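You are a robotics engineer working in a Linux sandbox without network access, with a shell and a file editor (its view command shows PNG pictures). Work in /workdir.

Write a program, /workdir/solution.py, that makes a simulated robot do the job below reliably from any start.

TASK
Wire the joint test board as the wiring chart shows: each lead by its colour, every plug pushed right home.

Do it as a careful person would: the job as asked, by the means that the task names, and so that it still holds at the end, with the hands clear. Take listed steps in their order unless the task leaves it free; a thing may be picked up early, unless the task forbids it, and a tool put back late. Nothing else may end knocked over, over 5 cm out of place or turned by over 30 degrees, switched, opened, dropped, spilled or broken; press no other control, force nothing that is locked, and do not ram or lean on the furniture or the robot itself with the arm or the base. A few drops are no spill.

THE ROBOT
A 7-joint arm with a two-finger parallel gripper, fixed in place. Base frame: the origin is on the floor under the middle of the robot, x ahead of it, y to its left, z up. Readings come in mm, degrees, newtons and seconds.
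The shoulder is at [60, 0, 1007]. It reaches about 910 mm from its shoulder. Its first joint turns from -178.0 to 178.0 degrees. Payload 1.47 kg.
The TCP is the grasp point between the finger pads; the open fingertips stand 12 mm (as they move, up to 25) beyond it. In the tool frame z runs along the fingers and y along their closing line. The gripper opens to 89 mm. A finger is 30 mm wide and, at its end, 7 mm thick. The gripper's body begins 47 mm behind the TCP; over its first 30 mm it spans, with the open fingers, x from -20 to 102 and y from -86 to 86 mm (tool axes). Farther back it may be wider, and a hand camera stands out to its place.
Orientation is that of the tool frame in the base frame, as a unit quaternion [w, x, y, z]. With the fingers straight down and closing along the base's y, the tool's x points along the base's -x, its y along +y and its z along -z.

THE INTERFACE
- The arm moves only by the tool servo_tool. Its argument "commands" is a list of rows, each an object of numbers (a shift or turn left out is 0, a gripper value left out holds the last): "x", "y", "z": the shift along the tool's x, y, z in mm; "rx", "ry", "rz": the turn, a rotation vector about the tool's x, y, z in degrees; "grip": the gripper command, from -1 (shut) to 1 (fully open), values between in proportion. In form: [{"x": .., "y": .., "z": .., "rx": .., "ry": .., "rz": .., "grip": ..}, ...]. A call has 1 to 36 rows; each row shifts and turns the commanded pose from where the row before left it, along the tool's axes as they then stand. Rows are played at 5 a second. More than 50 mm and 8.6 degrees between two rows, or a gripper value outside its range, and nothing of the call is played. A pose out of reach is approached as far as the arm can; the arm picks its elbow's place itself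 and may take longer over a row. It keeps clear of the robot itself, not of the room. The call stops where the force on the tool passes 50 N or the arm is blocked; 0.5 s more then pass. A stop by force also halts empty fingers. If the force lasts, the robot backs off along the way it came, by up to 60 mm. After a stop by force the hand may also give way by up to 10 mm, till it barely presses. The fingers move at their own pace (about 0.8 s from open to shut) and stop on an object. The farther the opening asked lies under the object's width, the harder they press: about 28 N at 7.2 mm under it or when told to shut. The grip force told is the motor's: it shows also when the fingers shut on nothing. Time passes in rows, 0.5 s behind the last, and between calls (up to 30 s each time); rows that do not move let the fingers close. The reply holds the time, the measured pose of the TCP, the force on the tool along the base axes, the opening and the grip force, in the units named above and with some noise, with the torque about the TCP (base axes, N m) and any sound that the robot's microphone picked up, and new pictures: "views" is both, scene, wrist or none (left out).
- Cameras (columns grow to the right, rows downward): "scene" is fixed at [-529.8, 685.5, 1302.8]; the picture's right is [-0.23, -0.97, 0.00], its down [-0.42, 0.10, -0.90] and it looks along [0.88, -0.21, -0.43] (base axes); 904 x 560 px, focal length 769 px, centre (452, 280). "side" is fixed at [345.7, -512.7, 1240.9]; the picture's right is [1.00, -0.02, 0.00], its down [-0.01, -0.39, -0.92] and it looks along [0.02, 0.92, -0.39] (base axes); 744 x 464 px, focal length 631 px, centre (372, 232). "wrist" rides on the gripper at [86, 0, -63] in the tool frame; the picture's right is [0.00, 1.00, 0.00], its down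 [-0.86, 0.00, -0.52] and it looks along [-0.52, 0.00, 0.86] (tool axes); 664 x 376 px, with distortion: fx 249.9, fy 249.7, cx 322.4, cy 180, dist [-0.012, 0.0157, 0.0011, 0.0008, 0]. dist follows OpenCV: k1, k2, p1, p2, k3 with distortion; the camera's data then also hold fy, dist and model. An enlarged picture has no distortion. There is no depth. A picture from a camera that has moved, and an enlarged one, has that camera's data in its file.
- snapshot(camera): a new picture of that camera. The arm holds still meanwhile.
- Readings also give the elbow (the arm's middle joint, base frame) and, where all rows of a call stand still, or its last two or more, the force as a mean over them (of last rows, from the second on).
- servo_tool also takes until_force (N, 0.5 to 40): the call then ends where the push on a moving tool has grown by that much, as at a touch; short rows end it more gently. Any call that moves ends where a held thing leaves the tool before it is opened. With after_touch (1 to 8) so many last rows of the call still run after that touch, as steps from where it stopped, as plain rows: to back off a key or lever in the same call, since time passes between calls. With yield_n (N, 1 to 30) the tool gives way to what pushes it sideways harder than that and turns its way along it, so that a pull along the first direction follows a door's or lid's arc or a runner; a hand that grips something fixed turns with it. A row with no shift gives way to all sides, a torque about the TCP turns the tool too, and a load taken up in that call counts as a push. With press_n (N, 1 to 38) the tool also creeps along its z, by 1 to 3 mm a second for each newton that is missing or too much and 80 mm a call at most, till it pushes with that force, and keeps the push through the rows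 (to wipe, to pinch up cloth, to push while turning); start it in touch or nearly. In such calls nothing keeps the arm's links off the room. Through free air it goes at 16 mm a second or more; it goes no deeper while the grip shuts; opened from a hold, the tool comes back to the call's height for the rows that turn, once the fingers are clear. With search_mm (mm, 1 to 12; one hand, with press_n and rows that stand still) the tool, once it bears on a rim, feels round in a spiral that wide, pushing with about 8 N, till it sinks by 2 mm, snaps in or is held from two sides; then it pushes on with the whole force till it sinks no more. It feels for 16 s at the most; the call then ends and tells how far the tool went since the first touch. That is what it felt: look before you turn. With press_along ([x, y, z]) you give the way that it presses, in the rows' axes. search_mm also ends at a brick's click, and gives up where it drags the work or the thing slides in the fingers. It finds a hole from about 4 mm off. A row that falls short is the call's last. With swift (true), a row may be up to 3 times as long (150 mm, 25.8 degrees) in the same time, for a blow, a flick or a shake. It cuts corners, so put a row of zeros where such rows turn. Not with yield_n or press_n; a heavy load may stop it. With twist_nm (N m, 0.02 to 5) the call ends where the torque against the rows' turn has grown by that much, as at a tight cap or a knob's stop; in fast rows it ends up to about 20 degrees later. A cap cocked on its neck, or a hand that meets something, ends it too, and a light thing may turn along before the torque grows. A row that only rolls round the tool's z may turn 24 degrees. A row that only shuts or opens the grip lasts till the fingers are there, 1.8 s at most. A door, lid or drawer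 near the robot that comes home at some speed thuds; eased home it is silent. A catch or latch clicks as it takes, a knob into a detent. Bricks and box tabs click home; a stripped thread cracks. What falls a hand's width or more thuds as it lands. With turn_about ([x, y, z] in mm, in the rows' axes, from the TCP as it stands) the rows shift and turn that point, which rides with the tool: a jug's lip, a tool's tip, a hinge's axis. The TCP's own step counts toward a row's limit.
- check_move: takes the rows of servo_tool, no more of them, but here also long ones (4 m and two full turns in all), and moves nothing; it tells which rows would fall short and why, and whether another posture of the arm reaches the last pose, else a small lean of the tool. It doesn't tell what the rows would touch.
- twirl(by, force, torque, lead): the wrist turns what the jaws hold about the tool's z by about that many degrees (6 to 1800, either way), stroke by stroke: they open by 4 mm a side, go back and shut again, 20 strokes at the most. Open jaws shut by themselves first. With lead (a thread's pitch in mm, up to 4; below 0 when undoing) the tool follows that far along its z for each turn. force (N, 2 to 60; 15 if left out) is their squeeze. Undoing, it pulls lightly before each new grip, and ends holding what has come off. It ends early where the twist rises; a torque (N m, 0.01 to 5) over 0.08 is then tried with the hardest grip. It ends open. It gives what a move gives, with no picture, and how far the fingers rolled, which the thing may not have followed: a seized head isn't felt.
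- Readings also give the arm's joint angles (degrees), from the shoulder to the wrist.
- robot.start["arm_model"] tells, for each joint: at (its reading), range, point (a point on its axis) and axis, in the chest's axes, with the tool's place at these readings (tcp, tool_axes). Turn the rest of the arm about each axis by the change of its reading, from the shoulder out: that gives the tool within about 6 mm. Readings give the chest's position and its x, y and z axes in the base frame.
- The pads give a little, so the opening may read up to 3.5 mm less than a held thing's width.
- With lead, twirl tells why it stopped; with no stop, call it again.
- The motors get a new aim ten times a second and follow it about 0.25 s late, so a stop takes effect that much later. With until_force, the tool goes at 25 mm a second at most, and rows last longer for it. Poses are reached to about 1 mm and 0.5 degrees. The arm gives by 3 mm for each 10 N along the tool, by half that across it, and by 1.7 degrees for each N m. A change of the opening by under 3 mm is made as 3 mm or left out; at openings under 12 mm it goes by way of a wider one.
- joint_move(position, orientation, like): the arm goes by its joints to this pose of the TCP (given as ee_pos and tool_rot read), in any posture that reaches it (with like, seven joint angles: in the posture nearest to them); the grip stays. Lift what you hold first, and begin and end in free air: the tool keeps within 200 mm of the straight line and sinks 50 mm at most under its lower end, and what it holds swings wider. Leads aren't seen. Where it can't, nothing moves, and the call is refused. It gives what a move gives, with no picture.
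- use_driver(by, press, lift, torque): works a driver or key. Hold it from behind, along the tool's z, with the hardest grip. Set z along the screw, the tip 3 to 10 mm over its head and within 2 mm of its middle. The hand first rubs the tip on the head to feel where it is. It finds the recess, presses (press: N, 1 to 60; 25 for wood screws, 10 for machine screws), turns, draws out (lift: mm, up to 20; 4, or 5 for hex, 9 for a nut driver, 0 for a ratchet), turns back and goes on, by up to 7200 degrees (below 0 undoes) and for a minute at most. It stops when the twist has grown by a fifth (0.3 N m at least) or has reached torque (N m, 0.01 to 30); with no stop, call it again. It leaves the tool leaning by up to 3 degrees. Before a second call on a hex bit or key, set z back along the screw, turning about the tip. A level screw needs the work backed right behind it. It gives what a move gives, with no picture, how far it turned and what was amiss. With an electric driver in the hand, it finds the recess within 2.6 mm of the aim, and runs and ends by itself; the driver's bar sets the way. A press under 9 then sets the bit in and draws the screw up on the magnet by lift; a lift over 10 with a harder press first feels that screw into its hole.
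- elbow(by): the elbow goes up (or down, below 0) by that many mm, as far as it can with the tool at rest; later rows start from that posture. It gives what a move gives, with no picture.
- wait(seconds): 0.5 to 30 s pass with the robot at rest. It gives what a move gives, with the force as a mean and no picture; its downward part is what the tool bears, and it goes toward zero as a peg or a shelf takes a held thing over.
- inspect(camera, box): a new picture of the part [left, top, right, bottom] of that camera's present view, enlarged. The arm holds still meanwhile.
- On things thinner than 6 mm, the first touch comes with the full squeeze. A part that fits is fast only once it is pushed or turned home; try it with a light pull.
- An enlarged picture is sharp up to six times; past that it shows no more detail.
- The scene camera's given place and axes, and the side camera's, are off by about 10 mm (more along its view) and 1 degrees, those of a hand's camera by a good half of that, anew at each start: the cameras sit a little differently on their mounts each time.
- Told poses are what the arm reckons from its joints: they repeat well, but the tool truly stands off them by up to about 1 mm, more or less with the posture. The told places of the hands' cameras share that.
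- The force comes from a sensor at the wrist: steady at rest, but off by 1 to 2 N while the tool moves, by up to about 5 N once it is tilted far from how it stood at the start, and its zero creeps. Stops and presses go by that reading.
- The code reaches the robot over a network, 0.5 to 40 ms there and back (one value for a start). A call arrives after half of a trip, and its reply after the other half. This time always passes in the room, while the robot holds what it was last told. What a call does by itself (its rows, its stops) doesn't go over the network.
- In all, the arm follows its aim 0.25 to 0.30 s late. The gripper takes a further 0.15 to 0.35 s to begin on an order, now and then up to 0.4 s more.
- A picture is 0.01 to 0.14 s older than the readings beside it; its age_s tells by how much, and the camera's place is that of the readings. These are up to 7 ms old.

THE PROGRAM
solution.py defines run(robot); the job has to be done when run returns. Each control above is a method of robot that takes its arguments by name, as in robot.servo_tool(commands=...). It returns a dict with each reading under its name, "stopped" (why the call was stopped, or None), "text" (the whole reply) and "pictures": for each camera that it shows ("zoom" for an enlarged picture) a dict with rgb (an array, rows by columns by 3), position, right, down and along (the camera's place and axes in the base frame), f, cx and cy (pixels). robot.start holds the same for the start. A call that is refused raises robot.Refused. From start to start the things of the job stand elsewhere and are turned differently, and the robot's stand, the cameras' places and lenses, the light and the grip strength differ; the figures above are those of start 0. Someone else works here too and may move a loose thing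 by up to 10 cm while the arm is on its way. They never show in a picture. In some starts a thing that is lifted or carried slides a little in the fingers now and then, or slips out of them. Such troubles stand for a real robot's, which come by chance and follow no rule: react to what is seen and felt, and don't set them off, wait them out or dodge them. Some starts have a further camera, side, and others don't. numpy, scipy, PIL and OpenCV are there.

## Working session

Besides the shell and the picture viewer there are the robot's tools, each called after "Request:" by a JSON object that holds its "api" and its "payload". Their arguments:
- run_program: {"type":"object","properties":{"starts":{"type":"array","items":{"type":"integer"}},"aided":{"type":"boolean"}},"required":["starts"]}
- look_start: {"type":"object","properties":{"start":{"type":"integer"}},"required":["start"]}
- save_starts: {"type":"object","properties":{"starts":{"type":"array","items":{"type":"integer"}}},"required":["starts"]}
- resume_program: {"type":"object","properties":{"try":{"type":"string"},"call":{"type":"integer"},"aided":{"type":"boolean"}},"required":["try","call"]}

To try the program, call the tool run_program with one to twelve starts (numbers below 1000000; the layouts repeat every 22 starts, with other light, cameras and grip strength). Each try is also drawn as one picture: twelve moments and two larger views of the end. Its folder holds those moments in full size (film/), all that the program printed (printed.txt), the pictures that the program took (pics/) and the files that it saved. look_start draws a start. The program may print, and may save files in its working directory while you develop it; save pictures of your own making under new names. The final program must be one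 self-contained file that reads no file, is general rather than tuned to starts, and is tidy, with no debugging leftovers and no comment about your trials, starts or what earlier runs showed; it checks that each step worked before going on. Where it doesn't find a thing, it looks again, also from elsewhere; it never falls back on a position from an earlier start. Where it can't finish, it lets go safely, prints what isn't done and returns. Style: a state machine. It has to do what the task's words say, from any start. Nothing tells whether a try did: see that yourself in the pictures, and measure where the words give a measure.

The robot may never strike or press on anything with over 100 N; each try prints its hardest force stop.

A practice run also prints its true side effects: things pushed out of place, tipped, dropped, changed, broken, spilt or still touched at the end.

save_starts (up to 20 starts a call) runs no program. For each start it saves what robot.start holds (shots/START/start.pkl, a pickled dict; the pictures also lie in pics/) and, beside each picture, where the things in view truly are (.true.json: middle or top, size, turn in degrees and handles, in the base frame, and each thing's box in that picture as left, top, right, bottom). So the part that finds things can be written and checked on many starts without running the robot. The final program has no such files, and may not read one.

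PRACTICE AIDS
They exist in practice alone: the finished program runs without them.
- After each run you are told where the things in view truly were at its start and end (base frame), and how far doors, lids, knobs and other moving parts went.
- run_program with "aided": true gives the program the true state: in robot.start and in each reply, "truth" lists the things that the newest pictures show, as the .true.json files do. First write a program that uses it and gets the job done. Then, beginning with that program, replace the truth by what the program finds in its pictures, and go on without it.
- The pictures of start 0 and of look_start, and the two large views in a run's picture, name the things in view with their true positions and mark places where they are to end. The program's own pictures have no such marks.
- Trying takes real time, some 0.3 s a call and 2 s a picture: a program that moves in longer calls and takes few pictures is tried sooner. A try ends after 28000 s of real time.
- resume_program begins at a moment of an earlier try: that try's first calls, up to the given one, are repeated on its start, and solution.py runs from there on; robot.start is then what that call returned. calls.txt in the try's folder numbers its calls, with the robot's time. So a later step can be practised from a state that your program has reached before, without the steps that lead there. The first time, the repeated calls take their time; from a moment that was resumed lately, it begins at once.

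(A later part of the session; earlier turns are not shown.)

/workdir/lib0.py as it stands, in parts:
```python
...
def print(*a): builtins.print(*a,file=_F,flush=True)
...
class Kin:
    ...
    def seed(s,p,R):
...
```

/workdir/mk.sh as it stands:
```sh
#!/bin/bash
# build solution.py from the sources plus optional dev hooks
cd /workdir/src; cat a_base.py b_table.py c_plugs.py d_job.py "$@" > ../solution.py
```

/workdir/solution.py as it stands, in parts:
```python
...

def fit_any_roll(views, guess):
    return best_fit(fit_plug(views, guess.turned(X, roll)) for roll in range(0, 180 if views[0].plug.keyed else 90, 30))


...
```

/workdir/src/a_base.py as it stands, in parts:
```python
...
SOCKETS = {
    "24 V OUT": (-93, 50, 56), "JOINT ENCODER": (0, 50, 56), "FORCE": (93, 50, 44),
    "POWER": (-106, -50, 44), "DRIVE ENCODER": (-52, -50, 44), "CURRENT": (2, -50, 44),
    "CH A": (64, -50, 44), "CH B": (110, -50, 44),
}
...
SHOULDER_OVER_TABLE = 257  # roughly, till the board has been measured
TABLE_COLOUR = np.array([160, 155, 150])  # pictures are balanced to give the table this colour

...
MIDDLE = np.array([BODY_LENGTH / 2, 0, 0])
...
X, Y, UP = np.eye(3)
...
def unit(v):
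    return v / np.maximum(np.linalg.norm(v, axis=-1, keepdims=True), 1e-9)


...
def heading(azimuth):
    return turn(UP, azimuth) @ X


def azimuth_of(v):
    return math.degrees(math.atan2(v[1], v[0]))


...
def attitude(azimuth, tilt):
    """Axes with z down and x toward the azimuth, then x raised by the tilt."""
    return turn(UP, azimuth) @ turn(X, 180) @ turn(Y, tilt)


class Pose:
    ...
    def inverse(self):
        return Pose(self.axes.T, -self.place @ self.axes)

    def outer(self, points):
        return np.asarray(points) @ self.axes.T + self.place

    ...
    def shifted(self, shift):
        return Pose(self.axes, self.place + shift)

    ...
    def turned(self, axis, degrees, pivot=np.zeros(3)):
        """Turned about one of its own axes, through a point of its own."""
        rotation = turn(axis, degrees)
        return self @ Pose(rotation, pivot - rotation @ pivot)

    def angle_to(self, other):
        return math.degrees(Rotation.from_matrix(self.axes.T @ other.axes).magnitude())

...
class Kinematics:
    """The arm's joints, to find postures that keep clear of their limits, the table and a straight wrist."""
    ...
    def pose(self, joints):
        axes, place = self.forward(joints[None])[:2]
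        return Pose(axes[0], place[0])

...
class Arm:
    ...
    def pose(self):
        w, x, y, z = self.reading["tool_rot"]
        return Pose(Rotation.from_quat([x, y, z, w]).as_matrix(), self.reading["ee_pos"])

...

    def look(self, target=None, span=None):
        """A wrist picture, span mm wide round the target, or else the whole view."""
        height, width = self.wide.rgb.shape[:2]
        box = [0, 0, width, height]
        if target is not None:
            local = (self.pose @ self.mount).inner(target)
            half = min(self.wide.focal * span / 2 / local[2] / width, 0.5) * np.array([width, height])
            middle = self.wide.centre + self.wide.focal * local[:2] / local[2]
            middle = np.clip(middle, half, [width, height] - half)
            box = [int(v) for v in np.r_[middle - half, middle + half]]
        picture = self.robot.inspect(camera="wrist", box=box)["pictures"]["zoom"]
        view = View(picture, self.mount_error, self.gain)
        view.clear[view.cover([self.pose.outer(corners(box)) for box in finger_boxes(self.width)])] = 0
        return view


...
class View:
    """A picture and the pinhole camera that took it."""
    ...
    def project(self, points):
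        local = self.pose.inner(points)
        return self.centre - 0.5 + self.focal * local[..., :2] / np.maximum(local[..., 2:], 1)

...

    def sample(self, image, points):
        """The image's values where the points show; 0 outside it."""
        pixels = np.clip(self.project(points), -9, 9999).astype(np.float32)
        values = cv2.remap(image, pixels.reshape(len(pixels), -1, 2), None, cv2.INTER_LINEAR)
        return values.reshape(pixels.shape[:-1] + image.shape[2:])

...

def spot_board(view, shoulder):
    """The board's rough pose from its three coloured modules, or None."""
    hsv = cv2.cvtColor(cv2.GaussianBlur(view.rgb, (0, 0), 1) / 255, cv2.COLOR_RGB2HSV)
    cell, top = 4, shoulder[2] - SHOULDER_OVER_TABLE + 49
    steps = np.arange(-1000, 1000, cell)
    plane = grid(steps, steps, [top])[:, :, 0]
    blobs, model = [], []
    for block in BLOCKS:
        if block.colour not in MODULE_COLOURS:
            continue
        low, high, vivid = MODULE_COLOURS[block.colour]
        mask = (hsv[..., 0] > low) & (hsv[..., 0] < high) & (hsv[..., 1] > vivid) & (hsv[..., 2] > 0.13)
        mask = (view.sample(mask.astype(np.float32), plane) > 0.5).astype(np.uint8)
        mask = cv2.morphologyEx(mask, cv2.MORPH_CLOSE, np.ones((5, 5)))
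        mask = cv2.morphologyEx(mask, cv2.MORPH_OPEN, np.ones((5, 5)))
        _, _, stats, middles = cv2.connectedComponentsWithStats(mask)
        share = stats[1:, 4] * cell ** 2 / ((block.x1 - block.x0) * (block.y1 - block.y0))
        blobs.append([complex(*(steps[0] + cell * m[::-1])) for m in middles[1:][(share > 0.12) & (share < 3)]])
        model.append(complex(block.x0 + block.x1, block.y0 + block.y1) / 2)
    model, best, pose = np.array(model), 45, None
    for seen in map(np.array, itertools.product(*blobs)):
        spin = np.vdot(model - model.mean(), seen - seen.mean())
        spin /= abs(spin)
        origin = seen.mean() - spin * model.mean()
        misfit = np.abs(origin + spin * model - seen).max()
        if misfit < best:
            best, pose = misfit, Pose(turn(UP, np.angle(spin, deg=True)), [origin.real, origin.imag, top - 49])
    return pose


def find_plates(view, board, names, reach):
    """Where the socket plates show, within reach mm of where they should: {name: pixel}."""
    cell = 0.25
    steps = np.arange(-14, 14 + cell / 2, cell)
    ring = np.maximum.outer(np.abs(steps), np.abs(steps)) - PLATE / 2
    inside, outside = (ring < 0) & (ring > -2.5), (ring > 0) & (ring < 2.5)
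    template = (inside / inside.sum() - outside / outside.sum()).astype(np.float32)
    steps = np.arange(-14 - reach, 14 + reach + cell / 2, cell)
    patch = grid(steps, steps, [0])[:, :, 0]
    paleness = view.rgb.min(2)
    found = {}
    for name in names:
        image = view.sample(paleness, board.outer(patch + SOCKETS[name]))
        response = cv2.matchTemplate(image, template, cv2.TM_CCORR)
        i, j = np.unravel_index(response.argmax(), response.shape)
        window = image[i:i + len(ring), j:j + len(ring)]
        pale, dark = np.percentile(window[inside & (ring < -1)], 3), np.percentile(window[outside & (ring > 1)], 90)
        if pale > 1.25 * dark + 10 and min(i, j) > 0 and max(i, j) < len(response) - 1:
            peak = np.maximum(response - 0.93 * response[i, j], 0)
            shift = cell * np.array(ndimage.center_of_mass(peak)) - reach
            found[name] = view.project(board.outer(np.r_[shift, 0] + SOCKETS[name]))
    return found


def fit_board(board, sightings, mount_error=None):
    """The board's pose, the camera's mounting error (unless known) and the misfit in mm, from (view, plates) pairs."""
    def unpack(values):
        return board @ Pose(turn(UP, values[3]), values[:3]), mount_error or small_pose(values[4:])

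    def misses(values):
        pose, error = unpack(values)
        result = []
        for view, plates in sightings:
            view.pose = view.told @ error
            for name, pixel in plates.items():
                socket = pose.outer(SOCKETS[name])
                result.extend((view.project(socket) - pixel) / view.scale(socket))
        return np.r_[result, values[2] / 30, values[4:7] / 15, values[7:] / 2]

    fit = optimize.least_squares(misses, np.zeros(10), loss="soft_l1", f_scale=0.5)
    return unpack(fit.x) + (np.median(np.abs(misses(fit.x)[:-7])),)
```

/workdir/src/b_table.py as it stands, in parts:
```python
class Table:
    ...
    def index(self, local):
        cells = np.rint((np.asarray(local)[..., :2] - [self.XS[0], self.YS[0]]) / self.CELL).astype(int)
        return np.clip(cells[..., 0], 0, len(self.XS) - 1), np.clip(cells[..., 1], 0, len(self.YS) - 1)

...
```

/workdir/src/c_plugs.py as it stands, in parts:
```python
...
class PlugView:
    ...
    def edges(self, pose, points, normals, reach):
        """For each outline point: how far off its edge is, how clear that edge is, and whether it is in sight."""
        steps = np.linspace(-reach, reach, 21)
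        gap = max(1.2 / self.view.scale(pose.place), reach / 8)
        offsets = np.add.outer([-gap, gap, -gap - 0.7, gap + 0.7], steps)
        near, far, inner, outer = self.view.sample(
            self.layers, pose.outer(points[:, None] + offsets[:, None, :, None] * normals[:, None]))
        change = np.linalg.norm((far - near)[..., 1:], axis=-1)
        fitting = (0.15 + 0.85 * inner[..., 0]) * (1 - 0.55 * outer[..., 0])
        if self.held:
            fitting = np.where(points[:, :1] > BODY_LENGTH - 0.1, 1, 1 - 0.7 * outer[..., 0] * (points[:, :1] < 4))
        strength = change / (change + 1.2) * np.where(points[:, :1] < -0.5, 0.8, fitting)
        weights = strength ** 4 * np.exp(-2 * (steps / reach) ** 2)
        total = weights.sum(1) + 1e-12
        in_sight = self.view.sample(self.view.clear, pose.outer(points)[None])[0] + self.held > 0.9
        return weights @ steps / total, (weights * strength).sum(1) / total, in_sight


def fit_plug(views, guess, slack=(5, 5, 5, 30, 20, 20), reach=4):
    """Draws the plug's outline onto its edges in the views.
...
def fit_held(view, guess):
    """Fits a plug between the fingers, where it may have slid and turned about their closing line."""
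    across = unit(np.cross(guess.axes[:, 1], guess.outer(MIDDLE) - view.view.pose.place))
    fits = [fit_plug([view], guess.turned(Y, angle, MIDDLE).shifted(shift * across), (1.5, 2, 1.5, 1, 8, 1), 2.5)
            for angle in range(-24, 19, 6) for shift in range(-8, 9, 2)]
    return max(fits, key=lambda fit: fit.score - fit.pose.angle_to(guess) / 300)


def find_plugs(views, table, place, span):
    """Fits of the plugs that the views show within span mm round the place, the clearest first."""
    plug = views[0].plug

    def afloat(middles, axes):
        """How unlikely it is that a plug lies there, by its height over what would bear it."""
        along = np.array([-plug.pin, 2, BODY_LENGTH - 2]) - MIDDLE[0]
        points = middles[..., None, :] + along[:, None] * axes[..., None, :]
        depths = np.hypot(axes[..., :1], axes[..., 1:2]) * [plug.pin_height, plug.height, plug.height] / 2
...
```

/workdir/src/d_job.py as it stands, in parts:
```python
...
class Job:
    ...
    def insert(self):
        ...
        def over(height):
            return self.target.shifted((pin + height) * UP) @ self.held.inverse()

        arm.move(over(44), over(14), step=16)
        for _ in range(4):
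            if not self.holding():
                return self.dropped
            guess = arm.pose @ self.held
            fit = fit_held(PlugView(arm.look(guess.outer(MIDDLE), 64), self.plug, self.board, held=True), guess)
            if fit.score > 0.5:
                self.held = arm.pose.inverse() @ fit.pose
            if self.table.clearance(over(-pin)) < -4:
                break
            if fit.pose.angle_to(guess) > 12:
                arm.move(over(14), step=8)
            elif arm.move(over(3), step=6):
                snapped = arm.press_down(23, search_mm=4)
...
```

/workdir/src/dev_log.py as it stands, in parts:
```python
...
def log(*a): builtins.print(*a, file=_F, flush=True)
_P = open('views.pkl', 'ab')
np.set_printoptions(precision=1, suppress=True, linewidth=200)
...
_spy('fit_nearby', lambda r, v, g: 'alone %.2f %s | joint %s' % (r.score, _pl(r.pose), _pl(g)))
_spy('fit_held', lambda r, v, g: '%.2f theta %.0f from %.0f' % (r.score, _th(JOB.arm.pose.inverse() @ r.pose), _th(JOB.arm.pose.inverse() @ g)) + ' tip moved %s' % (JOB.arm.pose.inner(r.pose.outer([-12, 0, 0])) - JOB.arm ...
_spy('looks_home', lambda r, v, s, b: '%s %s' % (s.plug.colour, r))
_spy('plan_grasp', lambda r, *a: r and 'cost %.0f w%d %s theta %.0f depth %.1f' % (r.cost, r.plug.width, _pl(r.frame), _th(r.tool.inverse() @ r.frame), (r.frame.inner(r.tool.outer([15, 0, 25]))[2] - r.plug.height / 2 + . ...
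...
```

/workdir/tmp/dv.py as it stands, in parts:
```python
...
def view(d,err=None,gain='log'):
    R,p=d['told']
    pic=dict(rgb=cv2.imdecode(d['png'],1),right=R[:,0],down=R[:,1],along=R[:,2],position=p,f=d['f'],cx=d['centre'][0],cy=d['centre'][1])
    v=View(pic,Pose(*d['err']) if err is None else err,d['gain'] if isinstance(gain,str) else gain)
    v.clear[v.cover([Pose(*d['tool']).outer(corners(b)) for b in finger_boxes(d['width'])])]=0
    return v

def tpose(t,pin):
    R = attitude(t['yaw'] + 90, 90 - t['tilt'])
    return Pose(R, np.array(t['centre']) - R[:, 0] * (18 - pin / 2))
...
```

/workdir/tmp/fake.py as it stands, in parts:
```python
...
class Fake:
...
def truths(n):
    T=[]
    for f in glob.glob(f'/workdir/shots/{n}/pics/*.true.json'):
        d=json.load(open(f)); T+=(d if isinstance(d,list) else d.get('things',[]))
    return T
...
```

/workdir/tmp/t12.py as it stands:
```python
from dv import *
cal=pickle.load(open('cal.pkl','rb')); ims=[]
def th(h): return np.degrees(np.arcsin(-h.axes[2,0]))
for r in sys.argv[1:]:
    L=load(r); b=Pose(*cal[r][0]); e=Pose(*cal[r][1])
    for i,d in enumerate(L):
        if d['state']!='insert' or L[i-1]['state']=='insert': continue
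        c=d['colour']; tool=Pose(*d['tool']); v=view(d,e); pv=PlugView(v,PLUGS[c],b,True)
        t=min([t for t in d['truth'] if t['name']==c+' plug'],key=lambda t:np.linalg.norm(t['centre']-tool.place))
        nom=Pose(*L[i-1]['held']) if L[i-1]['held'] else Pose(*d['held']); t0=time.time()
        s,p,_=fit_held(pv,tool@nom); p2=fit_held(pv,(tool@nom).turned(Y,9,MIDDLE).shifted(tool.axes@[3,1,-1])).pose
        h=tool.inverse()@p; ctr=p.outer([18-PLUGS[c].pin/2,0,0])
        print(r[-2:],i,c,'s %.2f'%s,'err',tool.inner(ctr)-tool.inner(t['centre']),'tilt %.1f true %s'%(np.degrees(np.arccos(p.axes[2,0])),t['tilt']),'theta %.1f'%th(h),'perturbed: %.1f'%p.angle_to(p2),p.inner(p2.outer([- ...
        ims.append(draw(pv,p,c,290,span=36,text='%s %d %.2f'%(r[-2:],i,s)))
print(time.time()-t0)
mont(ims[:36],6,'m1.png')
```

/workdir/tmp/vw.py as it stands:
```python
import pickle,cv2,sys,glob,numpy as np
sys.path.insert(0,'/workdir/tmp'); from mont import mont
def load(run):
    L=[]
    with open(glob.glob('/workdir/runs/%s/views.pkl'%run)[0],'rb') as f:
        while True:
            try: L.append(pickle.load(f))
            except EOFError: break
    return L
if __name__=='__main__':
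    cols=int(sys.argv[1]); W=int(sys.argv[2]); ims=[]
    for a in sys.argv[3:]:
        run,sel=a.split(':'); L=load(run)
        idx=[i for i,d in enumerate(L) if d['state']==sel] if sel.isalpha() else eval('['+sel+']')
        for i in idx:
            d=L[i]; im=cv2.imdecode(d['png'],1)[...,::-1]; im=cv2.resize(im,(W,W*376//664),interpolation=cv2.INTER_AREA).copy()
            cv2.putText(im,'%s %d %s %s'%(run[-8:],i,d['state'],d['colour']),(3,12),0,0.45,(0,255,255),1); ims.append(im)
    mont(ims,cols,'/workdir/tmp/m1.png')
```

View /workdir/tmp/m1.png

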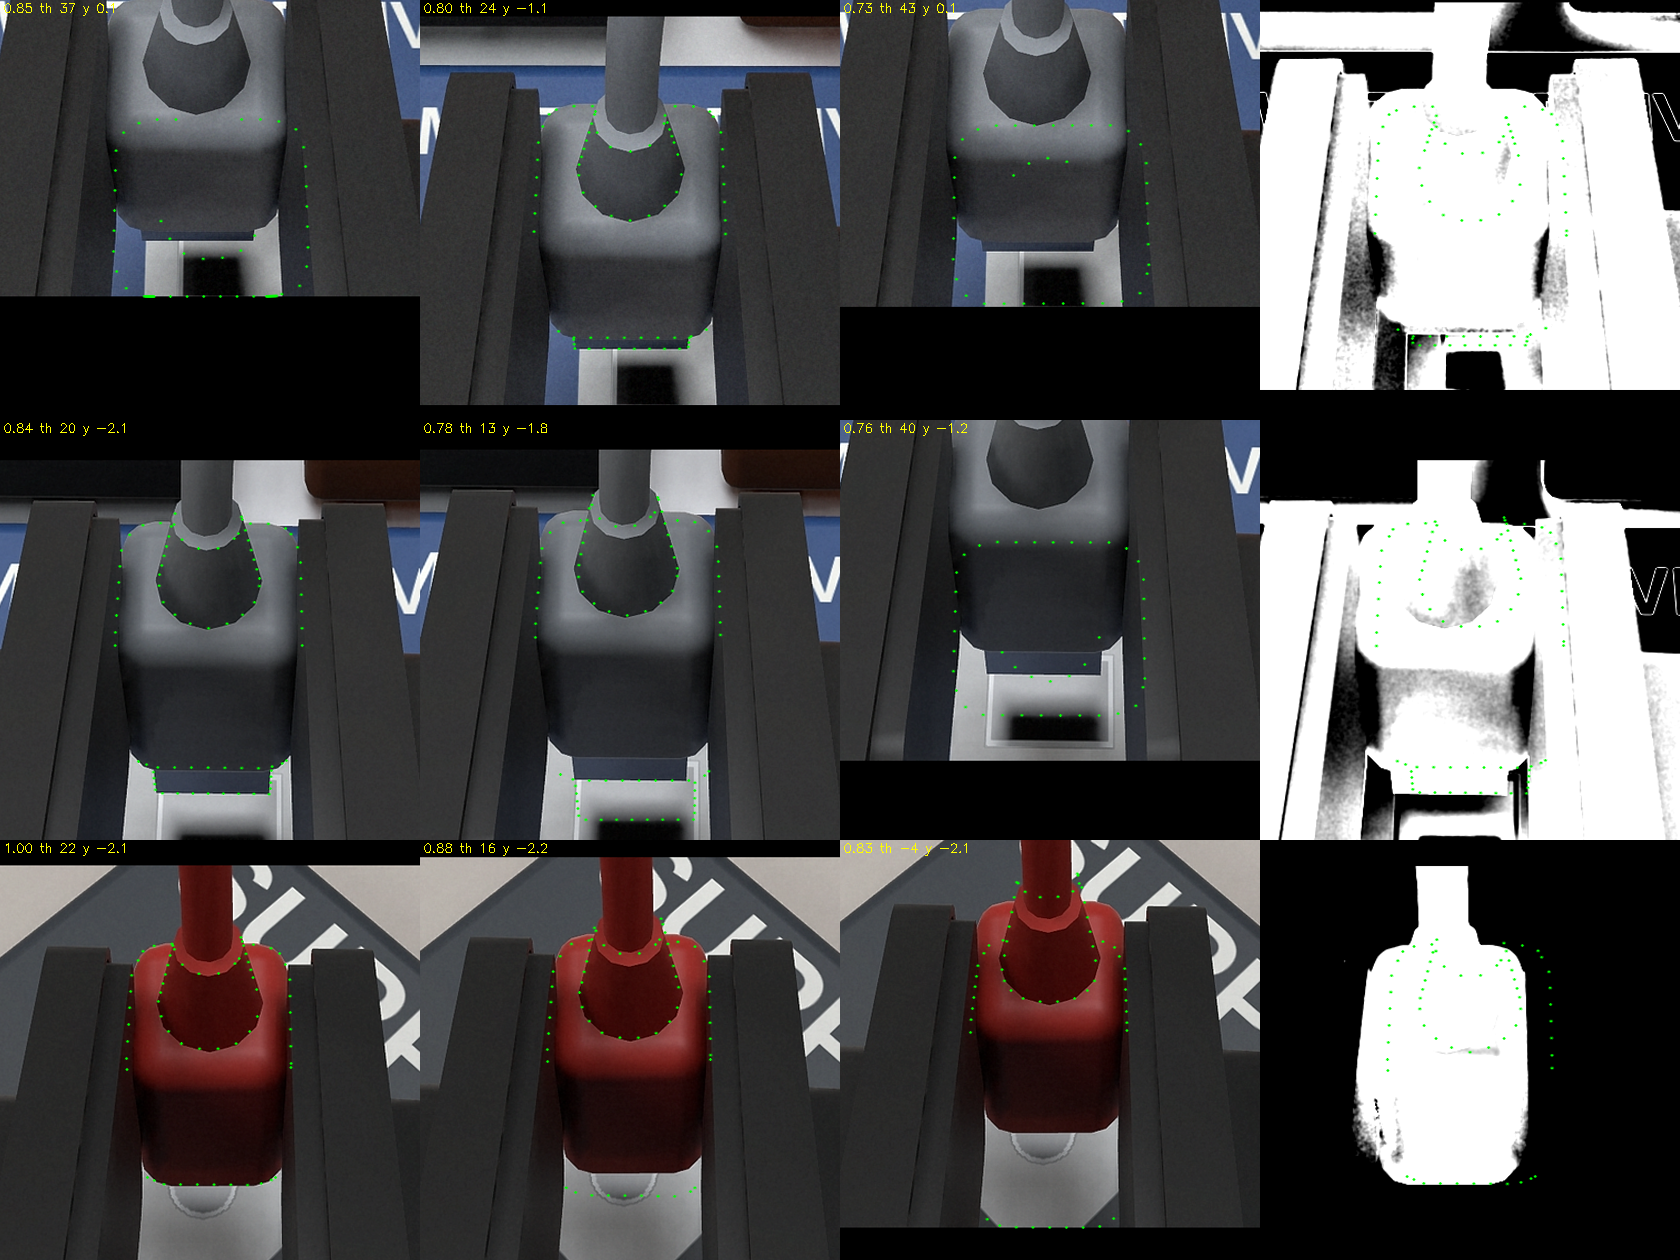

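```bash
cd /workdir && python3 - <<'E'
p='src/a_base.py'; s=open(p).read()
s=s.replace('''    def sample(self, image, points):
        """The image's values where the points show; 0 outside it."""
        pixels = np.clip(self.project(points), -9, 9999).astype(np.float32)
        values = cv2.remap(image, pixels.reshape(len(pixels), -1, 2), None, cv2.INTER_LINEAR)
''','''    def sample(self, image, points, border=cv2.BORDER_CONSTANT):
        """The image's values where the points show; outside it 0, or as the border says."""
        pixels = np.clip(self.project(points), -9, 9999).astype(np.float32)
        values = cv2.remap(image, pixels.reshape(len(pixels), -1, 2), None, cv2.INTER_LINEAR, borderMode=border)
''')
open(p,'w').write(s)
p='src/c_plugs.py'; s=open(p).read()
s=s.replace("            self.layers, pose.outer(points[:, None] + offsets[:, None, :, None] * normals[:, None]))","            self.layers, pose.outer(points[:, None] + offsets[:, None, :, None] * normals[:, None]),\n            cv2.BORDER_REPLICATE)")
a=s.index("    across = unit(np.cross(guess.axes[:, 1], guess.outer(MIDDLE) - view.view.pose.place))"); b=s.index("def find_plugs")
s=s[:a]+'''    side, middle = guess.axes[:, 1], guess.outer(MIDDLE)
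    across = unit(np.cross(side, middle - view.view.pose.place))
    seeds = [guess.turned(Y, angle, MIDDLE).shifted(shift * across + offset * side)
             for angle in range(-21, 15, 7) for shift in np.linspace(-7.5, 7.5, 7) for offset in (-1.2, 1.2)]
    fits = [fit_plug([view], seed, (1.5, 2, 1.5, 1, 8, 1), 2.5) for seed in seeds]
    return max(fits, key=lambda fit: fit.score - fit.pose.angle_to(guess) / 300
               - np.linalg.norm(fit.pose.outer(MIDDLE) - middle) / 100)


'''+s[b:]
open(p,'w').write(s)
p='src/d_job.py'; s=open(p).read()
s=s.replace("arm.look(guess.outer(MIDDLE), 64)","arm.look(guess.outer(MIDDLE), 76)")
open(p,'w').write(s)
E
./mk.sh dev_log.py; cd tmp;  python3 t12.py 012_start0 012_start12 012_start21 | sed 's/.*theta/th/' | tr '\n' ' '
```

```text
th 20.0 perturbed: 0.6 [ 1.5 -0.2 -0.4] th 21.8 perturbed: 0.6 [ 1.3  0.  -0.3] th 19.7 perturbed: 0.4 [ 1.4  0.  -0.5] th 21.8 perturbed: 0.4 [ 1.7  0.  -0.5] th 14.3 perturbed: 0.6 [ 1.7  0.  -0.8] th 21.4 perturbed: 0.8 [ 2.3 -0.3 -0.6] th 19.9 perturbed: 0.7 [ 1.9 -0.  -0.5] th 23.4 perturbed: 0.5 [ 1.4 -0.1 -0.3] th 21.7 perturbed: 0.6 [ 2.  -0.2 -0.5] th 23.4 perturbed: 0.4 [ 1.3  0.1 -0.4] th 18.5 perturbed: 0.5 [ 1.6  0.1 -0.6] th 24.5 perturbed: 0.6 [ 1.7 -0.  -0.3] th 18.4 perturbed: 0.7 [ 1.6  0.  -0.5] th 22.6 perturbed: 0.6 [ 1.9 -0.1 -0.4] th 23.7 perturbed: 0.5 [ 1.6 -0.1 -0.3] th 21.7 perturbed: 0.7 [ 1.7  0.4 -0.4] th 23.7 perturbed: 0.4 [ 1.7  0.  -0.5] th 33.8 perturbed: 0.3 [ 1.7 -0.1 -0.2] th 22.7 perturbed: 0.6 [ 2.1  0.  -0.5] th 22.9 perturbed: 0.6 [ 1.6  0.  -0.3] th 21.7 perturbed: 0.7 [ 2.  -0.  -0.5] th 19.2 perturbed: 32.8 [ 8.2  0.1 17. ] 3.669031858444214 
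```

Request:
{"api": "run_program", "payload": {"starts": [0,2,12,15,18,21], "aided": true}}

```text
start 0: the program crashed; ended at 21 s after 18 calls; force stops 0; side effects: none; picture: runs/013_start0/film.png
truly, at the start (base frame, mm): red lead middle [560.0, 231.0, 761.0]; red plug middle [474.0, 182.0, 765.0], turned -46.0 degrees; red plug middle [508.0, 147.0, 765.0], turned -46.0 degrees; grey lead middle [430.0, 367.0, 761.0]; grey plug middle [343.0, 316.0, 765.0], turned -46.0 degrees; grey plug middle [376.0, 282.0, 765.0], turned -46.0 degrees; yellow lead middle [495.0, 299.0, 761.0]; yellow plug middle [408.0, 248.0, 765.0], turned -46.0 degrees; yellow plug middle [441.0, 214.0, 765.0], turned -46.0 degrees; blue lead middle [625.0, 164.0, 761.0]; blue plug middle [538.0, 113.0, 765.0], turned -46.0 degrees; blue plug middle [571.0, 78.0, 765.0], turned -46.0 degrees; kitting board middle [505.0, 244.0, 754.0], turned -46.0 degrees
truly, at the end (base frame, mm): red lead middle [560.0, 231.0, 761.0]; red plug middle [474.0, 182.0, 765.0], turned -46.0 degrees; red plug middle [508.0, 147.0, 765.0], turned -46.0 degrees; grey lead middle [430.0, 367.0, 761.0]; grey plug middle [343.0, 316.0, 765.0], turned -46.0 degrees; grey plug middle [376.0, 282.0, 765.0], turned -46.0 degrees; yellow lead middle [495.0, 299.0, 761.0]; yellow plug middle [408.0, 248.0, 765.0], turned -46.0 degrees; yellow plug middle [441.0, 214.0, 765.0], turned -46.0 degrees; blue lead middle [625.0, 164.0, 761.0]; blue plug middle [538.0, 113.0, 765.0], turned -46.0 degrees; blue plug middle [571.0, 78.0, 765.0], turned -46.0 degrees; kitting board middle [505.0, 244.0, 754.0], turned -46.0 degrees; violet test lamp cord middle [650.0, 393.0, 756.0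]; joint test board middle [232.0, 514.0, 777.0], turned -19.0 degrees; violet test lamp plug middle [778.0, 198.0, 825.0], turned -135.0 degrees
truly, parts that move: test lamp switch turns from -7 (shut) to 7 (open) degrees: 7 at the start, 7 to 7 on the way, 7 at the end
Traceback (most recent call last):
  File "solution.py", line 1315, in run
    nxt = state()
  File "solution.py", line 1017, in map_table
    self.look_down(self.board.outer(local), 400, [0])
    ~~~~~~~~~~~~~~^^^^^^^^^^^^^^^^^^^^^^^^^^^^^^^^^^^
  File "solution.py", line 853, in look_down
    views = [self.arm.look(target, span) for pose in poses if self.travel(pose)]
             ~~~~~~~~~~~~~^^^^^^^^^^^^^^
  File "solution.py", line 1280, in look
    v = _look(self, target, span)
  File "solution.py", line 354, in look
    half = min(self.wide.focal * span / 2 / local[2] / width, 0.5) * np.array([width, height])
               ~~~~~~~~~~~~~~~~^~~~~~
TypeError: unsupported operand type(s) for *: 'float' and 'NoneType'

start 2: the program crashed; ended at 22 s after 19 calls; force stops 0; side effects: none; picture: runs/013_start2/film.png
truly, at the start (base frame, mm): red lead middle [675.0, 293.0, 761.0]; red plug middle [591.0, 242.0, 765.0], turned -44.0 degrees; red plug middle [625.0, 208.0, 765.0], turned -44.0 degrees; grey lead middle [541.0, 425.0, 761.0]; grey plug middle [456.0, 372.0, 765.0], turned -44.0 degrees; grey plug middle [490.0, 338.0, 765.0], turned -44.0 degrees; yellow lead middle [608.0, 359.0, 761.0]; yellow plug middle [522.0, 306.0, 765.0], turned -44.0 degrees; yellow plug middle [557.0, 272.0, 765.0], turned -44.0 degrees; blue lead middle [743.0, 228.0, 761.0]; blue plug middle [657.0, 174.0, 765.0], turned -44.0 degrees; blue plug middle [691.0, 141.0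, 765.0], turned -44.0 degrees; joint test board middle [346.0, 564.0, 777.0], turned -42.0 degrees; kitting board middle [620.0, 304.0, 754.0], turned -44.0 degrees
truly, at the end (base frame, mm): red lead middle [675.0, 293.0, 761.0]; red plug middle [591.0, 242.0, 765.0], turned -44.0 degrees; red plug middle [625.0, 208.0, 765.0], turned -44.0 degrees; grey lead middle [541.0, 425.0, 761.0]; grey plug middle [456.0, 372.0, 765.0], turned -44.0 degrees; grey plug middle [490.0, 338.0, 765.0], turned -44.0 degrees; yellow lead middle [608.0, 359.0, 761.0]; yellow plug middle [522.0, 306.0, 765.0], turned -44.0 degrees; yellow plug middle [557.0, 272.0, 765.0], turned -44.0 degrees; blue lead middle [743.0, 228.0, 761.0]; blue plug middle [657.0, 174.0, 765.0], turned -44.0 degrees; blue plug middle [691.0, 141.0, 765.0], turned -44.0 degrees; kitting board middle [620.0, 304.0, 754.0], turned -44.0 degrees; joint test board middle [346.0, 564.0, 777.0], turned -42.0 degrees
truly, parts that move: test lamp switch turns from -7 (shut) to 7 (open) degrees: 7 at the start, 7 to 7 on the way, 7 at the end
Traceback (most recent call last):
  File "solution.py", line 1315, in run
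    nxt = state()
  File "solution.py", line 1017, in map_table
    self.look_down(self.board.outer(local), 400, [0])
    ~~~~~~~~~~~~~~^^^^^^^^^^^^^^^^^^^^^^^^^^^^^^^^^^^
  File "solution.py", line 853, in look_down
    views = [self.arm.look(target, span) for pose in poses if self.travel(pose)]
             ~~~~~~~~~~~~~^^^^^^^^^^^^^^
  File "solution.py", line 1280, in look
    v = _look(self, target, span)
  File "solution.py", line 354, in look
    half = min(self.wide.focal * span / 2 / local[2] / width, 0.5) * np.array([width, height])
               ~~~~~~~~~~~~~~~~^~~~~~
TypeError: unsupported operand type(s) for *: 'float' and 'NoneType'

start 12: the program crashed; ended at 23 s after 19 calls; force stops 0; side effects: none; picture: runs/013_start12/film.png
truly, at the start (base frame, mm): red lead middle [459.0, 278.0, 761.0]; red plug middle [375.0, 225.0, 765.0], turned -44.0 degrees; red plug middle [409.0, 192.0, 765.0], turned -44.0 degrees; grey lead middle [324.0, 408.0, 761.0]; grey plug middle [238.0, 355.0, 765.0], turned -44.0 degrees; grey plug middle [273.0, 321.0, 765.0], turned -44.0 degrees; yellow lead middle [391.0, 343.0, 761.0]; yellow plug middle [306.0, 289.0, 765.0], turned -44.0 degrees; yellow plug middle [340.0, 256.0, 765.0], turned -44.0 degrees; blue lead middle [527.0, 213.0, 761.0]; blue plug middle [441.0, 159.0, 765.0], turned -44.0 degrees; blue plug middle [476.0, 125.0, 765.0], turned -44.0 degrees; kitting board middle [404.0, 288.0, 754.0], turned -44.0 degrees; violet test lamp cord middle [544.0, 428.0, 756.0]; violet test lamp plug middle [672.0, 233.0, 825.0], turned -135.0 degrees; tracker power switch middle [598.0, 598.0, 800.0], turned to -7.0 degrees (shut -7.0, open 7.0)
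truly, at the end (base frame, mm): red lead middle [459.0, 278.0, 761.0]; red plug middle [375.0, 225.0, 765.0], turned -44.0 degrees; red plug middle [409.0, 192.0, 765.0], turned -44.0 degrees; grey lead middle [324.0, 408.0, 761.0]; grey plug middle [238.0, 355.0, 765.0], turned -44.0 degrees; grey plug middle [273.0, 321.0, 765.0], turned -44.0 degrees; yellow lead middle [391.0, 343.0, 761.0]; yellow plug middle [306.0, 289.0, 765.0], turned -44.0 degrees; yellow plug middle [340.0, 256.0, 765.0], turned -44.0 degrees; blue lead middle [527.0, 213.0, 761.0]; blue plug middle [441.0, 159.0, 765.0], turned -44.0 degrees; blue plug middle [476.0, 125.0, 765.0], turned -44.0 degrees; kitting board middle [404.0, 288.0, 754.0], turned -44.0 degrees; joint test board middle [115.0, 586.0, 777.0], turned -68.0 degrees
truly, parts that move: tracker power switch turns from -7 (shut) to 7 (open) degrees: -7 at the start, -7 to -7 on the way, -7 at the end; test lamp switch turns from -7 (shut) to 7 (open) degrees: 7 at the start, 7 to 7 on the way, 7 at the end
Traceback (most recent call last):
  File "solution.py", line 1315, in run
    nxt = state()
  File "solution.py", line 1017, in map_table
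    self.look_down(self.board.outer(local), 400, [0])
    ~~~~~~~~~~~~~~^^^^^^^^^^^^^^^^^^^^^^^^^^^^^^^^^^^
  File "solution.py", line 853, in look_down
    views = [self.arm.look(target, span) for pose in poses if self.travel(pose)]
             ~~~~~~~~~~~~~^^^^^^^^^^^^^^
  File "solution.py", line 1280, in look
    v = _look(self, target, span)
  File "solution.py", line 354, in look
    half = min(self.wide.focal * span / 2 / local[2] / width, 0.5) * np.array([width, height])
               ~~~~~~~~~~~~~~~~^~~~~~
TypeError: unsupported operand type(s) for *: 'float' and 'NoneType'

start 15: the program crashed; ended at 21 s after 19 calls; force stops 0; side effects: none; picture: runs/013_start15/film.png
truly, at the start (base frame, mm): red lead middle [465.0, 231.0, 761.0]; red plug middle [378.0, 185.0, 765.0], turned -48.0 degrees; red plug middle [410.0, 149.0, 765.0], turned -48.0 degrees; grey lead middle [339.0, 371.0, 761.0]; grey plug middle [251.0, 323.0, 765.0], turned -48.0 degrees; grey plug middle [283.0, 288.0, 765.0], turned -48.0 degrees; yellow lead middle [402.0, 301.0, 761.0]; yellow plug middle [313.0, 253.0, 765.0], turned -48.0 degrees; yellow plug middle [346.0, 218.0, 765.0], turned -48.0 degrees; blue lead middle [529.0, 162.0, 761.0]; blue plug middle [439.0, 114.0, 765.0], turned -48.0 degrees; blue plug middle [472.0, 78.0, 765.0], turned -48.0 degrees; joint test board middle [139.0, 498.0, 777.0], turned -35.0 degrees; kitting board middle [411.0, 246.0, 754.0], turned -48.0 degrees
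truly, at the end (base frame, mm): red lead middle [465.0, 231.0, 761.0]; red plug middle [378.0, 185.0, 765.0], turned -48.0 degrees; red plug middle [410.0, 149.0, 765.0], turned -48.0 degrees; grey lead middle [339.0, 371.0, 761.0]; grey plug middle [251.0, 323.0, 765.0], turned -48.0 degrees; grey plug middle [283.0, 288.0, 765.0], turned -48.0 degrees; yellow lead middle [402.0, 301.0, 761.0]; yellow plug middle [313.0, 253.0, 765.0], turned -48.0 degrees; yellow plug middle [346.0, 218.0, 765.0], turned -48.0 degrees; blue lead middle [529.0, 162.0, 761.0]; blue plug middle [439.0, 114.0, 765.0], turned -48.0 degrees; blue plug middle [472.0, 78.0, 765.0], turned -48.0 degrees; kitting board middle [411.0, 246.0, 754.0], turned -48.0 degrees; joint test board middle [139.0, 498.0, 777.0], turned -35.0 degrees; violet test lamp cord middle [579.0, 393.0, 756.0]
truly, parts that move: test lamp switch turns from -7 (shut) to 7 (open) degrees: 7 at the start, 7 to 7 on the way, 7 at the end
Traceback (most recent call last):
  File "solution.py", line 1315, in run
    nxt = state()
  File "solution.py", line 1017, in map_table
    self.look_down(self.board.outer(local), 400, [0])
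    ~~~~~~~~~~~~~~^^^^^^^^^^^^^^^^^^^^^^^^^^^^^^^^^^^
  File "solution.py", line 853, in look_down
    views = [self.arm.look(target, span) for pose in poses if self.travel(pose)]
             ~~~~~~~~~~~~~^^^^^^^^^^^^^^
  File "solution.py", line 1280, in look
    v = _look(self, target, span)
  File "solution.py", line 354, in look
    half = min(self.wide.focal * span / 2 / local[2] / width, 0.5) * np.array([width, height])
               ~~~~~~~~~~~~~~~~^~~~~~
TypeError: unsupported operand type(s) for *: 'float' and 'NoneType'

start 18: the program crashed; ended at 22 s after 19 calls; force stops 0; side effects: none; picture: runs/013_start18/film.png
truly, at the start (base frame, mm): red lead middle [574.0, 331.0, 761.0]; red plug middle [491.0, 277.0, 765.0], turned -43.0 degrees; red plug middle [526.0, 245.0, 765.0], turned -43.0 degrees; grey lead middle [437.0, 460.0, 761.0]; grey plug middle [353.0, 405.0, 765.0], turned -43.0 degrees; grey plug middle [388.0, 372.0, 765.0], turned -43.0 degrees; yellow lead middle [505.0, 395.0, 761.0]; yellow plug middle [421.0, 340.0, 765.0], turned -43.0 degrees; yellow plug middle [456.0, 307.0, 765.0], turned -43.0 degrees; blue lead middle [643.0, 266.0, 761.0]; blue plug middle [558.0, 211.0, 765.0], turned -43.0 degrees; blue plug middle [593.0, 178.0, 765.0], turned -43.0 degrees
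truly, at the end (base frame, mm): red lead middle [574.0, 331.0, 761.0]; red plug middle [491.0, 277.0, 765.0], turned -43.0 degrees; red plug middle [526.0, 245.0, 765.0], turned -43.0 degrees; grey lead middle [437.0, 460.0, 761.0]; grey plug middle [353.0, 405.0, 765.0], turned -43.0 degrees; grey plug middle [388.0, 372.0, 765.0], turned -43.0 degrees; yellow lead middle [505.0, 395.0, 761.0]; yellow plug middle [421.0, 340.0, 765.0], turned -43.0 degrees; yellow plug middle [456.0, 307.0, 765.0], turned -43.0 degrees; blue lead middle [643.0, 266.0, 761.0]; blue plug middle [558.0, 211.0, 765.0], turned -43.0 degrees; blue plug middle [593.0, 178.0, 765.0], turned -43.0 degrees; kitting board middle [519.0, 341.0, 754.0], turned -43.0 degrees; violet test lamp cord middle [686.0, 498.0, 756.0]; joint test board middle [278.0, 630.0, 777.0], turned -33.0 degrees; violet test lamp plug middle [813.0, 304.0, 825.0], turned -135.0 degrees
truly, parts that move: test lamp switch turns from -7 (shut) to 7 (open) degrees: 7 at the start, 7 to 7 on the way, 7 at the end
Traceback (most recent call last):
  File "solution.py", line 1315, in run
    nxt = state()
  File "solution.py", line 1017, in map_table
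    self.look_down(self.board.outer(local), 400, [0])
    ~~~~~~~~~~~~~~^^^^^^^^^^^^^^^^^^^^^^^^^^^^^^^^^^^
  File "solution.py", line 853, in look_down
    views = [self.arm.look(target, span) for pose in poses if self.travel(pose)]
             ~~~~~~~~~~~~~^^^^^^^^^^^^^^
  File "solution.py", line 1280, in look
    v = _look(self, target, span)
  File "solution.py", line 354, in look
    half = min(self.wide.focal * span / 2 / local[2] / width, 0.5) * np.array([width, height])
               ~~~~~~~~~~~~~~~~^~~~~~
TypeError: unsupported operand type(s) for *: 'float' and 'NoneType'

start 21: the program crashed; ended at 20 s after 18 calls; force stops 0; side effects: none; picture: runs/013_start21/film.png
truly, at the start (base frame, mm): red lead middle [511.0, 303.0, 761.0]; red plug middle [421.0, 263.0, 765.0], turned -52.0 degrees; red plug middle [451.0, 225.0, 765.0], turned -52.0 degrees; grey lead middle [395.0, 451.0, 761.0]; grey plug middle [304.0, 410.0, 765.0], turned -52.0 degrees; grey plug middle [333.0, 372.0, 765.0], turned -52.0 degrees; yellow lead middle [453.0, 377.0, 761.0]; yellow plug middle [361.0, 335.0, 765.0], turned -52.0 degrees; yellow plug middle [391.0, 298.0, 765.0], turned -52.0 degrees; blue lead middle [570.0, 229.0, 761.0]; blue plug middle [477.0, 188.0, 765.0], turned -52.0 degrees; blue plug middle [507.0, 150.0, 765.0], turned -52.0 degrees; kitting board middle [458.0, 321.0, 754.0], turned -52.0 degrees; joint test board middle [215.0, 662.0, 777.0], turned -55.0 degrees
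truly, at the end (base frame, mm): red lead middle [511.0, 303.0, 761.0]; red plug middle [421.0, 263.0, 765.0], turned -52.0 degrees; red plug middle [451.0, 225.0, 765.0], turned -52.0 degrees; grey lead middle [395.0, 451.0, 761.0]; grey plug middle [304.0, 410.0, 765.0], turned -52.0 degrees; grey plug middle [333.0, 372.0, 765.0], turned -52.0 degrees; yellow lead middle [453.0, 377.0, 761.0]; yellow plug middle [361.0, 335.0, 765.0], turned -52.0 degrees; yellow plug middle [391.0, 298.0, 765.0], turned -52.0 degrees; blue lead middle [570.0, 229.0, 761.0]; blue plug middle [477.0, 188.0, 765.0], turned -52.0 degrees; blue plug middle [507.0, 150.0, 765.0], turned -52.0 degrees; kitting board middle [458.0, 321.0, 754.0], turned -52.0 degrees; joint test board middle [215.0, 662.0, 777.0], turned -55.0 degrees
truly, parts that move: test lamp switch turns from -7 (shut) to 7 (open) degrees: 7 at the start, 7 to 7 on the way, 7 at the end
Traceback (most recent call last):
  File "solution.py", line 1315, in run
    nxt = state()
  File "solution.py", line 1017, in map_table
    self.look_down(self.board.outer(local), 400, [0])
    ~~~~~~~~~~~~~~^^^^^^^^^^^^^^^^^^^^^^^^^^^^^^^^^^^
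  File "solution.py", line 853, in look_down
    views = [self.arm.look(target, span) for pose in poses if self.travel(pose)]
             ~~~~~~~~~~~~~^^^^^^^^^^^^^^
  File "solution.py", line 1280, in look
    v = _look(self, target, span)
  File "solution.py", line 354, in look
    half = min(self.wide.focal * span / 2 / local[2] / width, 0.5) * np.array([width, height])
               ~~~~~~~~~~~~~~~~^~~~~~
TypeError: unsupported operand type(s) for *: 'float' and 'NoneType'
```

```bash
cd /workdir && python3 - <<'E'
p='src/a_base.py'; s=open(p).read()
s=s.replace("        if target is not None:\n            local = (self.pose @ self.mount)","        if span:\n            local = (self.pose @ self.mount)")
s=s.replace("def look(self, target=None, span=None):","def look(self, target, span=None):")
open(p,'w').write(s)
p='src/dev_log.py'; s=open(p).read()
s=s.replace("        nxt = state()\n","        try: nxt = state()\n        except Exception:\n            log(traceback.format_exc()); builtins.print('CRASH', traceback.format_exc()[-160:]); return\n")
open(p,'w').write(s)
E
./mk.sh dev_log.py; grep -h "board\|OFF\|REF" runs/013_start*/dbg.txt | cut -c1-200
cat > tmp/smoke.py <<'E'
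import sys,os,random; sys.argv=sys.argv[:1]+['q']+sys.argv[1:1]; N=int(os.environ.get('N',0)); random.seed(int(os.environ.get('SEED',0)))
from fake import *
os.chdir('/tmp'); open('dbg.txt','w'); open('views.pkl','w')
G={}; src=open('/workdir/solution.py').read(); exec(src,G)
R=Fake(N); pic=R.start['pictures']['wrist']; T=truths(N); R.state=''
mount=R.p.inverse()@View(pic).pose
def inspect(camera,box):
    assert box[2]>box[0] and box[3]>box[1] and min(box)>=0,box
    c=R.p@mount; return {'pictures':{'zoom':dict(pic,position=c.place,right=c.axes[:,0],down=c.axes[:,1],along=c.axes[:,2])}}
R.inspect=inspect; r0=R.reply
def reply(text=''):
    if 'snap' in text and random.random()<0.3: text=''
    if R.inhand and random.random()<0.01: R.inhand=0; R.w=0 if R.w<20 else R.w
    return dict(r0(text),wrist_force=[0,0,0])
R.reply=reply
b=spot_board(View(R.start['pictures']['scene']),R.k.shoulder).shifted(heading(45)*25); GP=G['Pose']; b=GP(b.axes,b.place)
def over(name,f):
    g=G[name]
    def h(*a,**k): return f(g(*a,**k),*a)
    G[name]=h
over('spot_board',lambda r,*a:b)
over('find_plates',lambda r,v,bd,names,reach:{n:v.project(b.outer(SOCKETS[n])) for n in names} if random.random()<0.9 else {})
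def fp(r,views,table,place,span):
    job=G['JOB']; table.bare[:]=b.outer(table.cells)@heading(45)>b.place@heading(45)-195
    if random.random()<0.35: return []
    if job.anchor:
        sp=job.spots[-1] if job.spots else b.outer([0,-150,0])
        p=GP(attitude(azimuth_of(b.outer(SOCKETS[job.anchor])-sp),20),sp+UP*16); return [G['Fit'](.9,p,[.9,.9])]
    return [G['Fit'](.9,GP(*(lambda p:(p.axes,p.place))(tpose(t,10))),[.9,.9]) for t in T if t['name']==job.colour+' plug'][:2]
over('find_plugs',fp)
def far(r,v,g): R.inhand=G['JOB'].grasp.plug.width if G['JOB'].grasp else 0; return G['Fit'](.9,g,[.9])
over('fit_any_roll',far); over('fit_held',lambda r,v,g:G['Fit'](.9,g,[.9])); over('looks_home',lambda r,*a:random.random()<0.8)
G['run'](R)
E
cd tmp; (SEED=1 N=0 timeout 500 python3 smoke.py 2>&1 | tail -8 | cut -c1-600; grep -A14 Traceback /tmp/dbg.txt | tail -8)
```

```text
board [231.  514.1 750.6] -19.4 err [ 2.6  1.1 -7. ] [ 0.2 -0.1 -0.4]
board [115.2 585.4 750.5] -68.16 err [2.6 5.  8. ] [-0.2  0.  -0.1]
board [140.3 497.3 748.7] -34.72 err [ 3.  -2.9 -7.7] [ 0.2  0.  -0.1]
board [278.8 630.2 745.3] -33.21 err [ 0.6 -4.1  0.6] [-0.2 -0.2 -0.6]
board [346.7 564.6 748.9] -41.51 err [ 2.4 -5.9 -6.7] [ 0.4 -0.1  0.5]
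board [214.7 662.8 748.3] -54.73 err [ 1.2 -0.4  5.7] [ 0.  -0.  -0.3]
t 501.8999999999928 survey:None@14 put_down:red@90 dropped:red@165 check:blue@453 check:blue@476 check:blue@497
```

```bash
cd /workdir && python3 - <<'E'
p='src/a_base.py'; s=open(p).read()
s=s.replace('''def fit_board(board, sightings, mount_error=None):
    """The board's pose, the camera's mounting error (unless known) and the misfit in mm, from (view, plates) pairs."""
''','''def fit_board(board, sightings, mount_error=None, height_slack=30):
    """The board's pose, the camera's mounting error (unless known) and the misfit in mm, from (view, plates) pairs."""
''')
s=s.replace("values[2] / 30,","values[2] / height_slack,")
open(p,'w').write(s)
E
cd tmp; cat > t19.py <<'E'
from dv import *
for n in (0,2,12,15,18,21):
    L=load('013_start%d'%n); V=[view(d) for d in L if d['state']=='survey']
    k=Kinematics(pickle.load(open(f'/workdir/shots/{n}/start.pkl','rb'))); b=spot_board(V[0],k.shoulder)
    for reach in (13,5,2):
        S=[(v,find_plates(v,b,SOCKETS,reach)) for v in V[1:]]; b,e,m=fit_board(b,S)
    def plugerr(e):
        v=V[0]; v.pose=v.told@e
    b2,e2,m2=fit_board(b.shifted(UP*(750-b.place[2])),S,None,0.05)
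    f=lambda e:(e.place,Rotation.from_matrix(e.axes).as_rotvec(degrees=True))
    print(n,[len(p) for _,p in S],b.place,*f(e),'%.2f'%m,'|',b2.place,*f(e2),'%.2f'%m2)
E
python3 t19.py; python3 vw.py 5 380 013_start18:0,1,2,3,4 013_start15:0,1,2,3,4
```

```text
0 [8, 8, 8, 6] [231.  514.1 750.6] [ 2.6  1.1 -7. ] [ 0.2 -0.1 -0.4] 0.12 | [231.  514.1 750. ] [ 2.7  0.7 -6.4] [ 0.1 -0.1 -0.4] 0.14
2 [8, 8, 8, 6] [346.7 564.6 748.9] [ 2.4 -5.9 -6.7] [ 0.4 -0.1  0.5] 0.16 | [346.7 564.5 750. ] [ 2.3 -4.3 -7.4] [ 0.7 -0.   0.5] 0.17
12 [7, 7, 7, 6] [115.2 585.4 750.5] [2.6 5.  8. ] [-0.2  0.  -0.1] 0.14 | [115.2 585.4 750. ] [2.7 4.5 8.5] [-0.2  0.  -0.1] 0.16
15 [8, 6, 7, 6] [140.3 497.3 748.7] [ 3.  -2.9 -7.7] [ 0.2  0.  -0.1] 0.14 | [140.2 497.2 750. ] [ 2.7 -2.5 -9. ] [ 0.3 -0.   0.1] 0.15
18 [8, 8, 8, 6] [278.8 630.2 745.3] [ 0.6 -4.1  0.6] [-0.2 -0.2 -0.6] 0.33 | [278.8 629.5 750. ] [ 0.6 -1.4 -4. ] [ 0.1 -0.2 -0.3] 0.51
21 [8, 7, 7, 6] [214.7 662.8 748.3] [ 1.2 -0.4  5.7] [ 0.  -0.  -0.3] 0.15 | [214.6 662.7 750. ] [0.8 0.7 4. ] [ 0.2  0.  -0.1] 0.14
```

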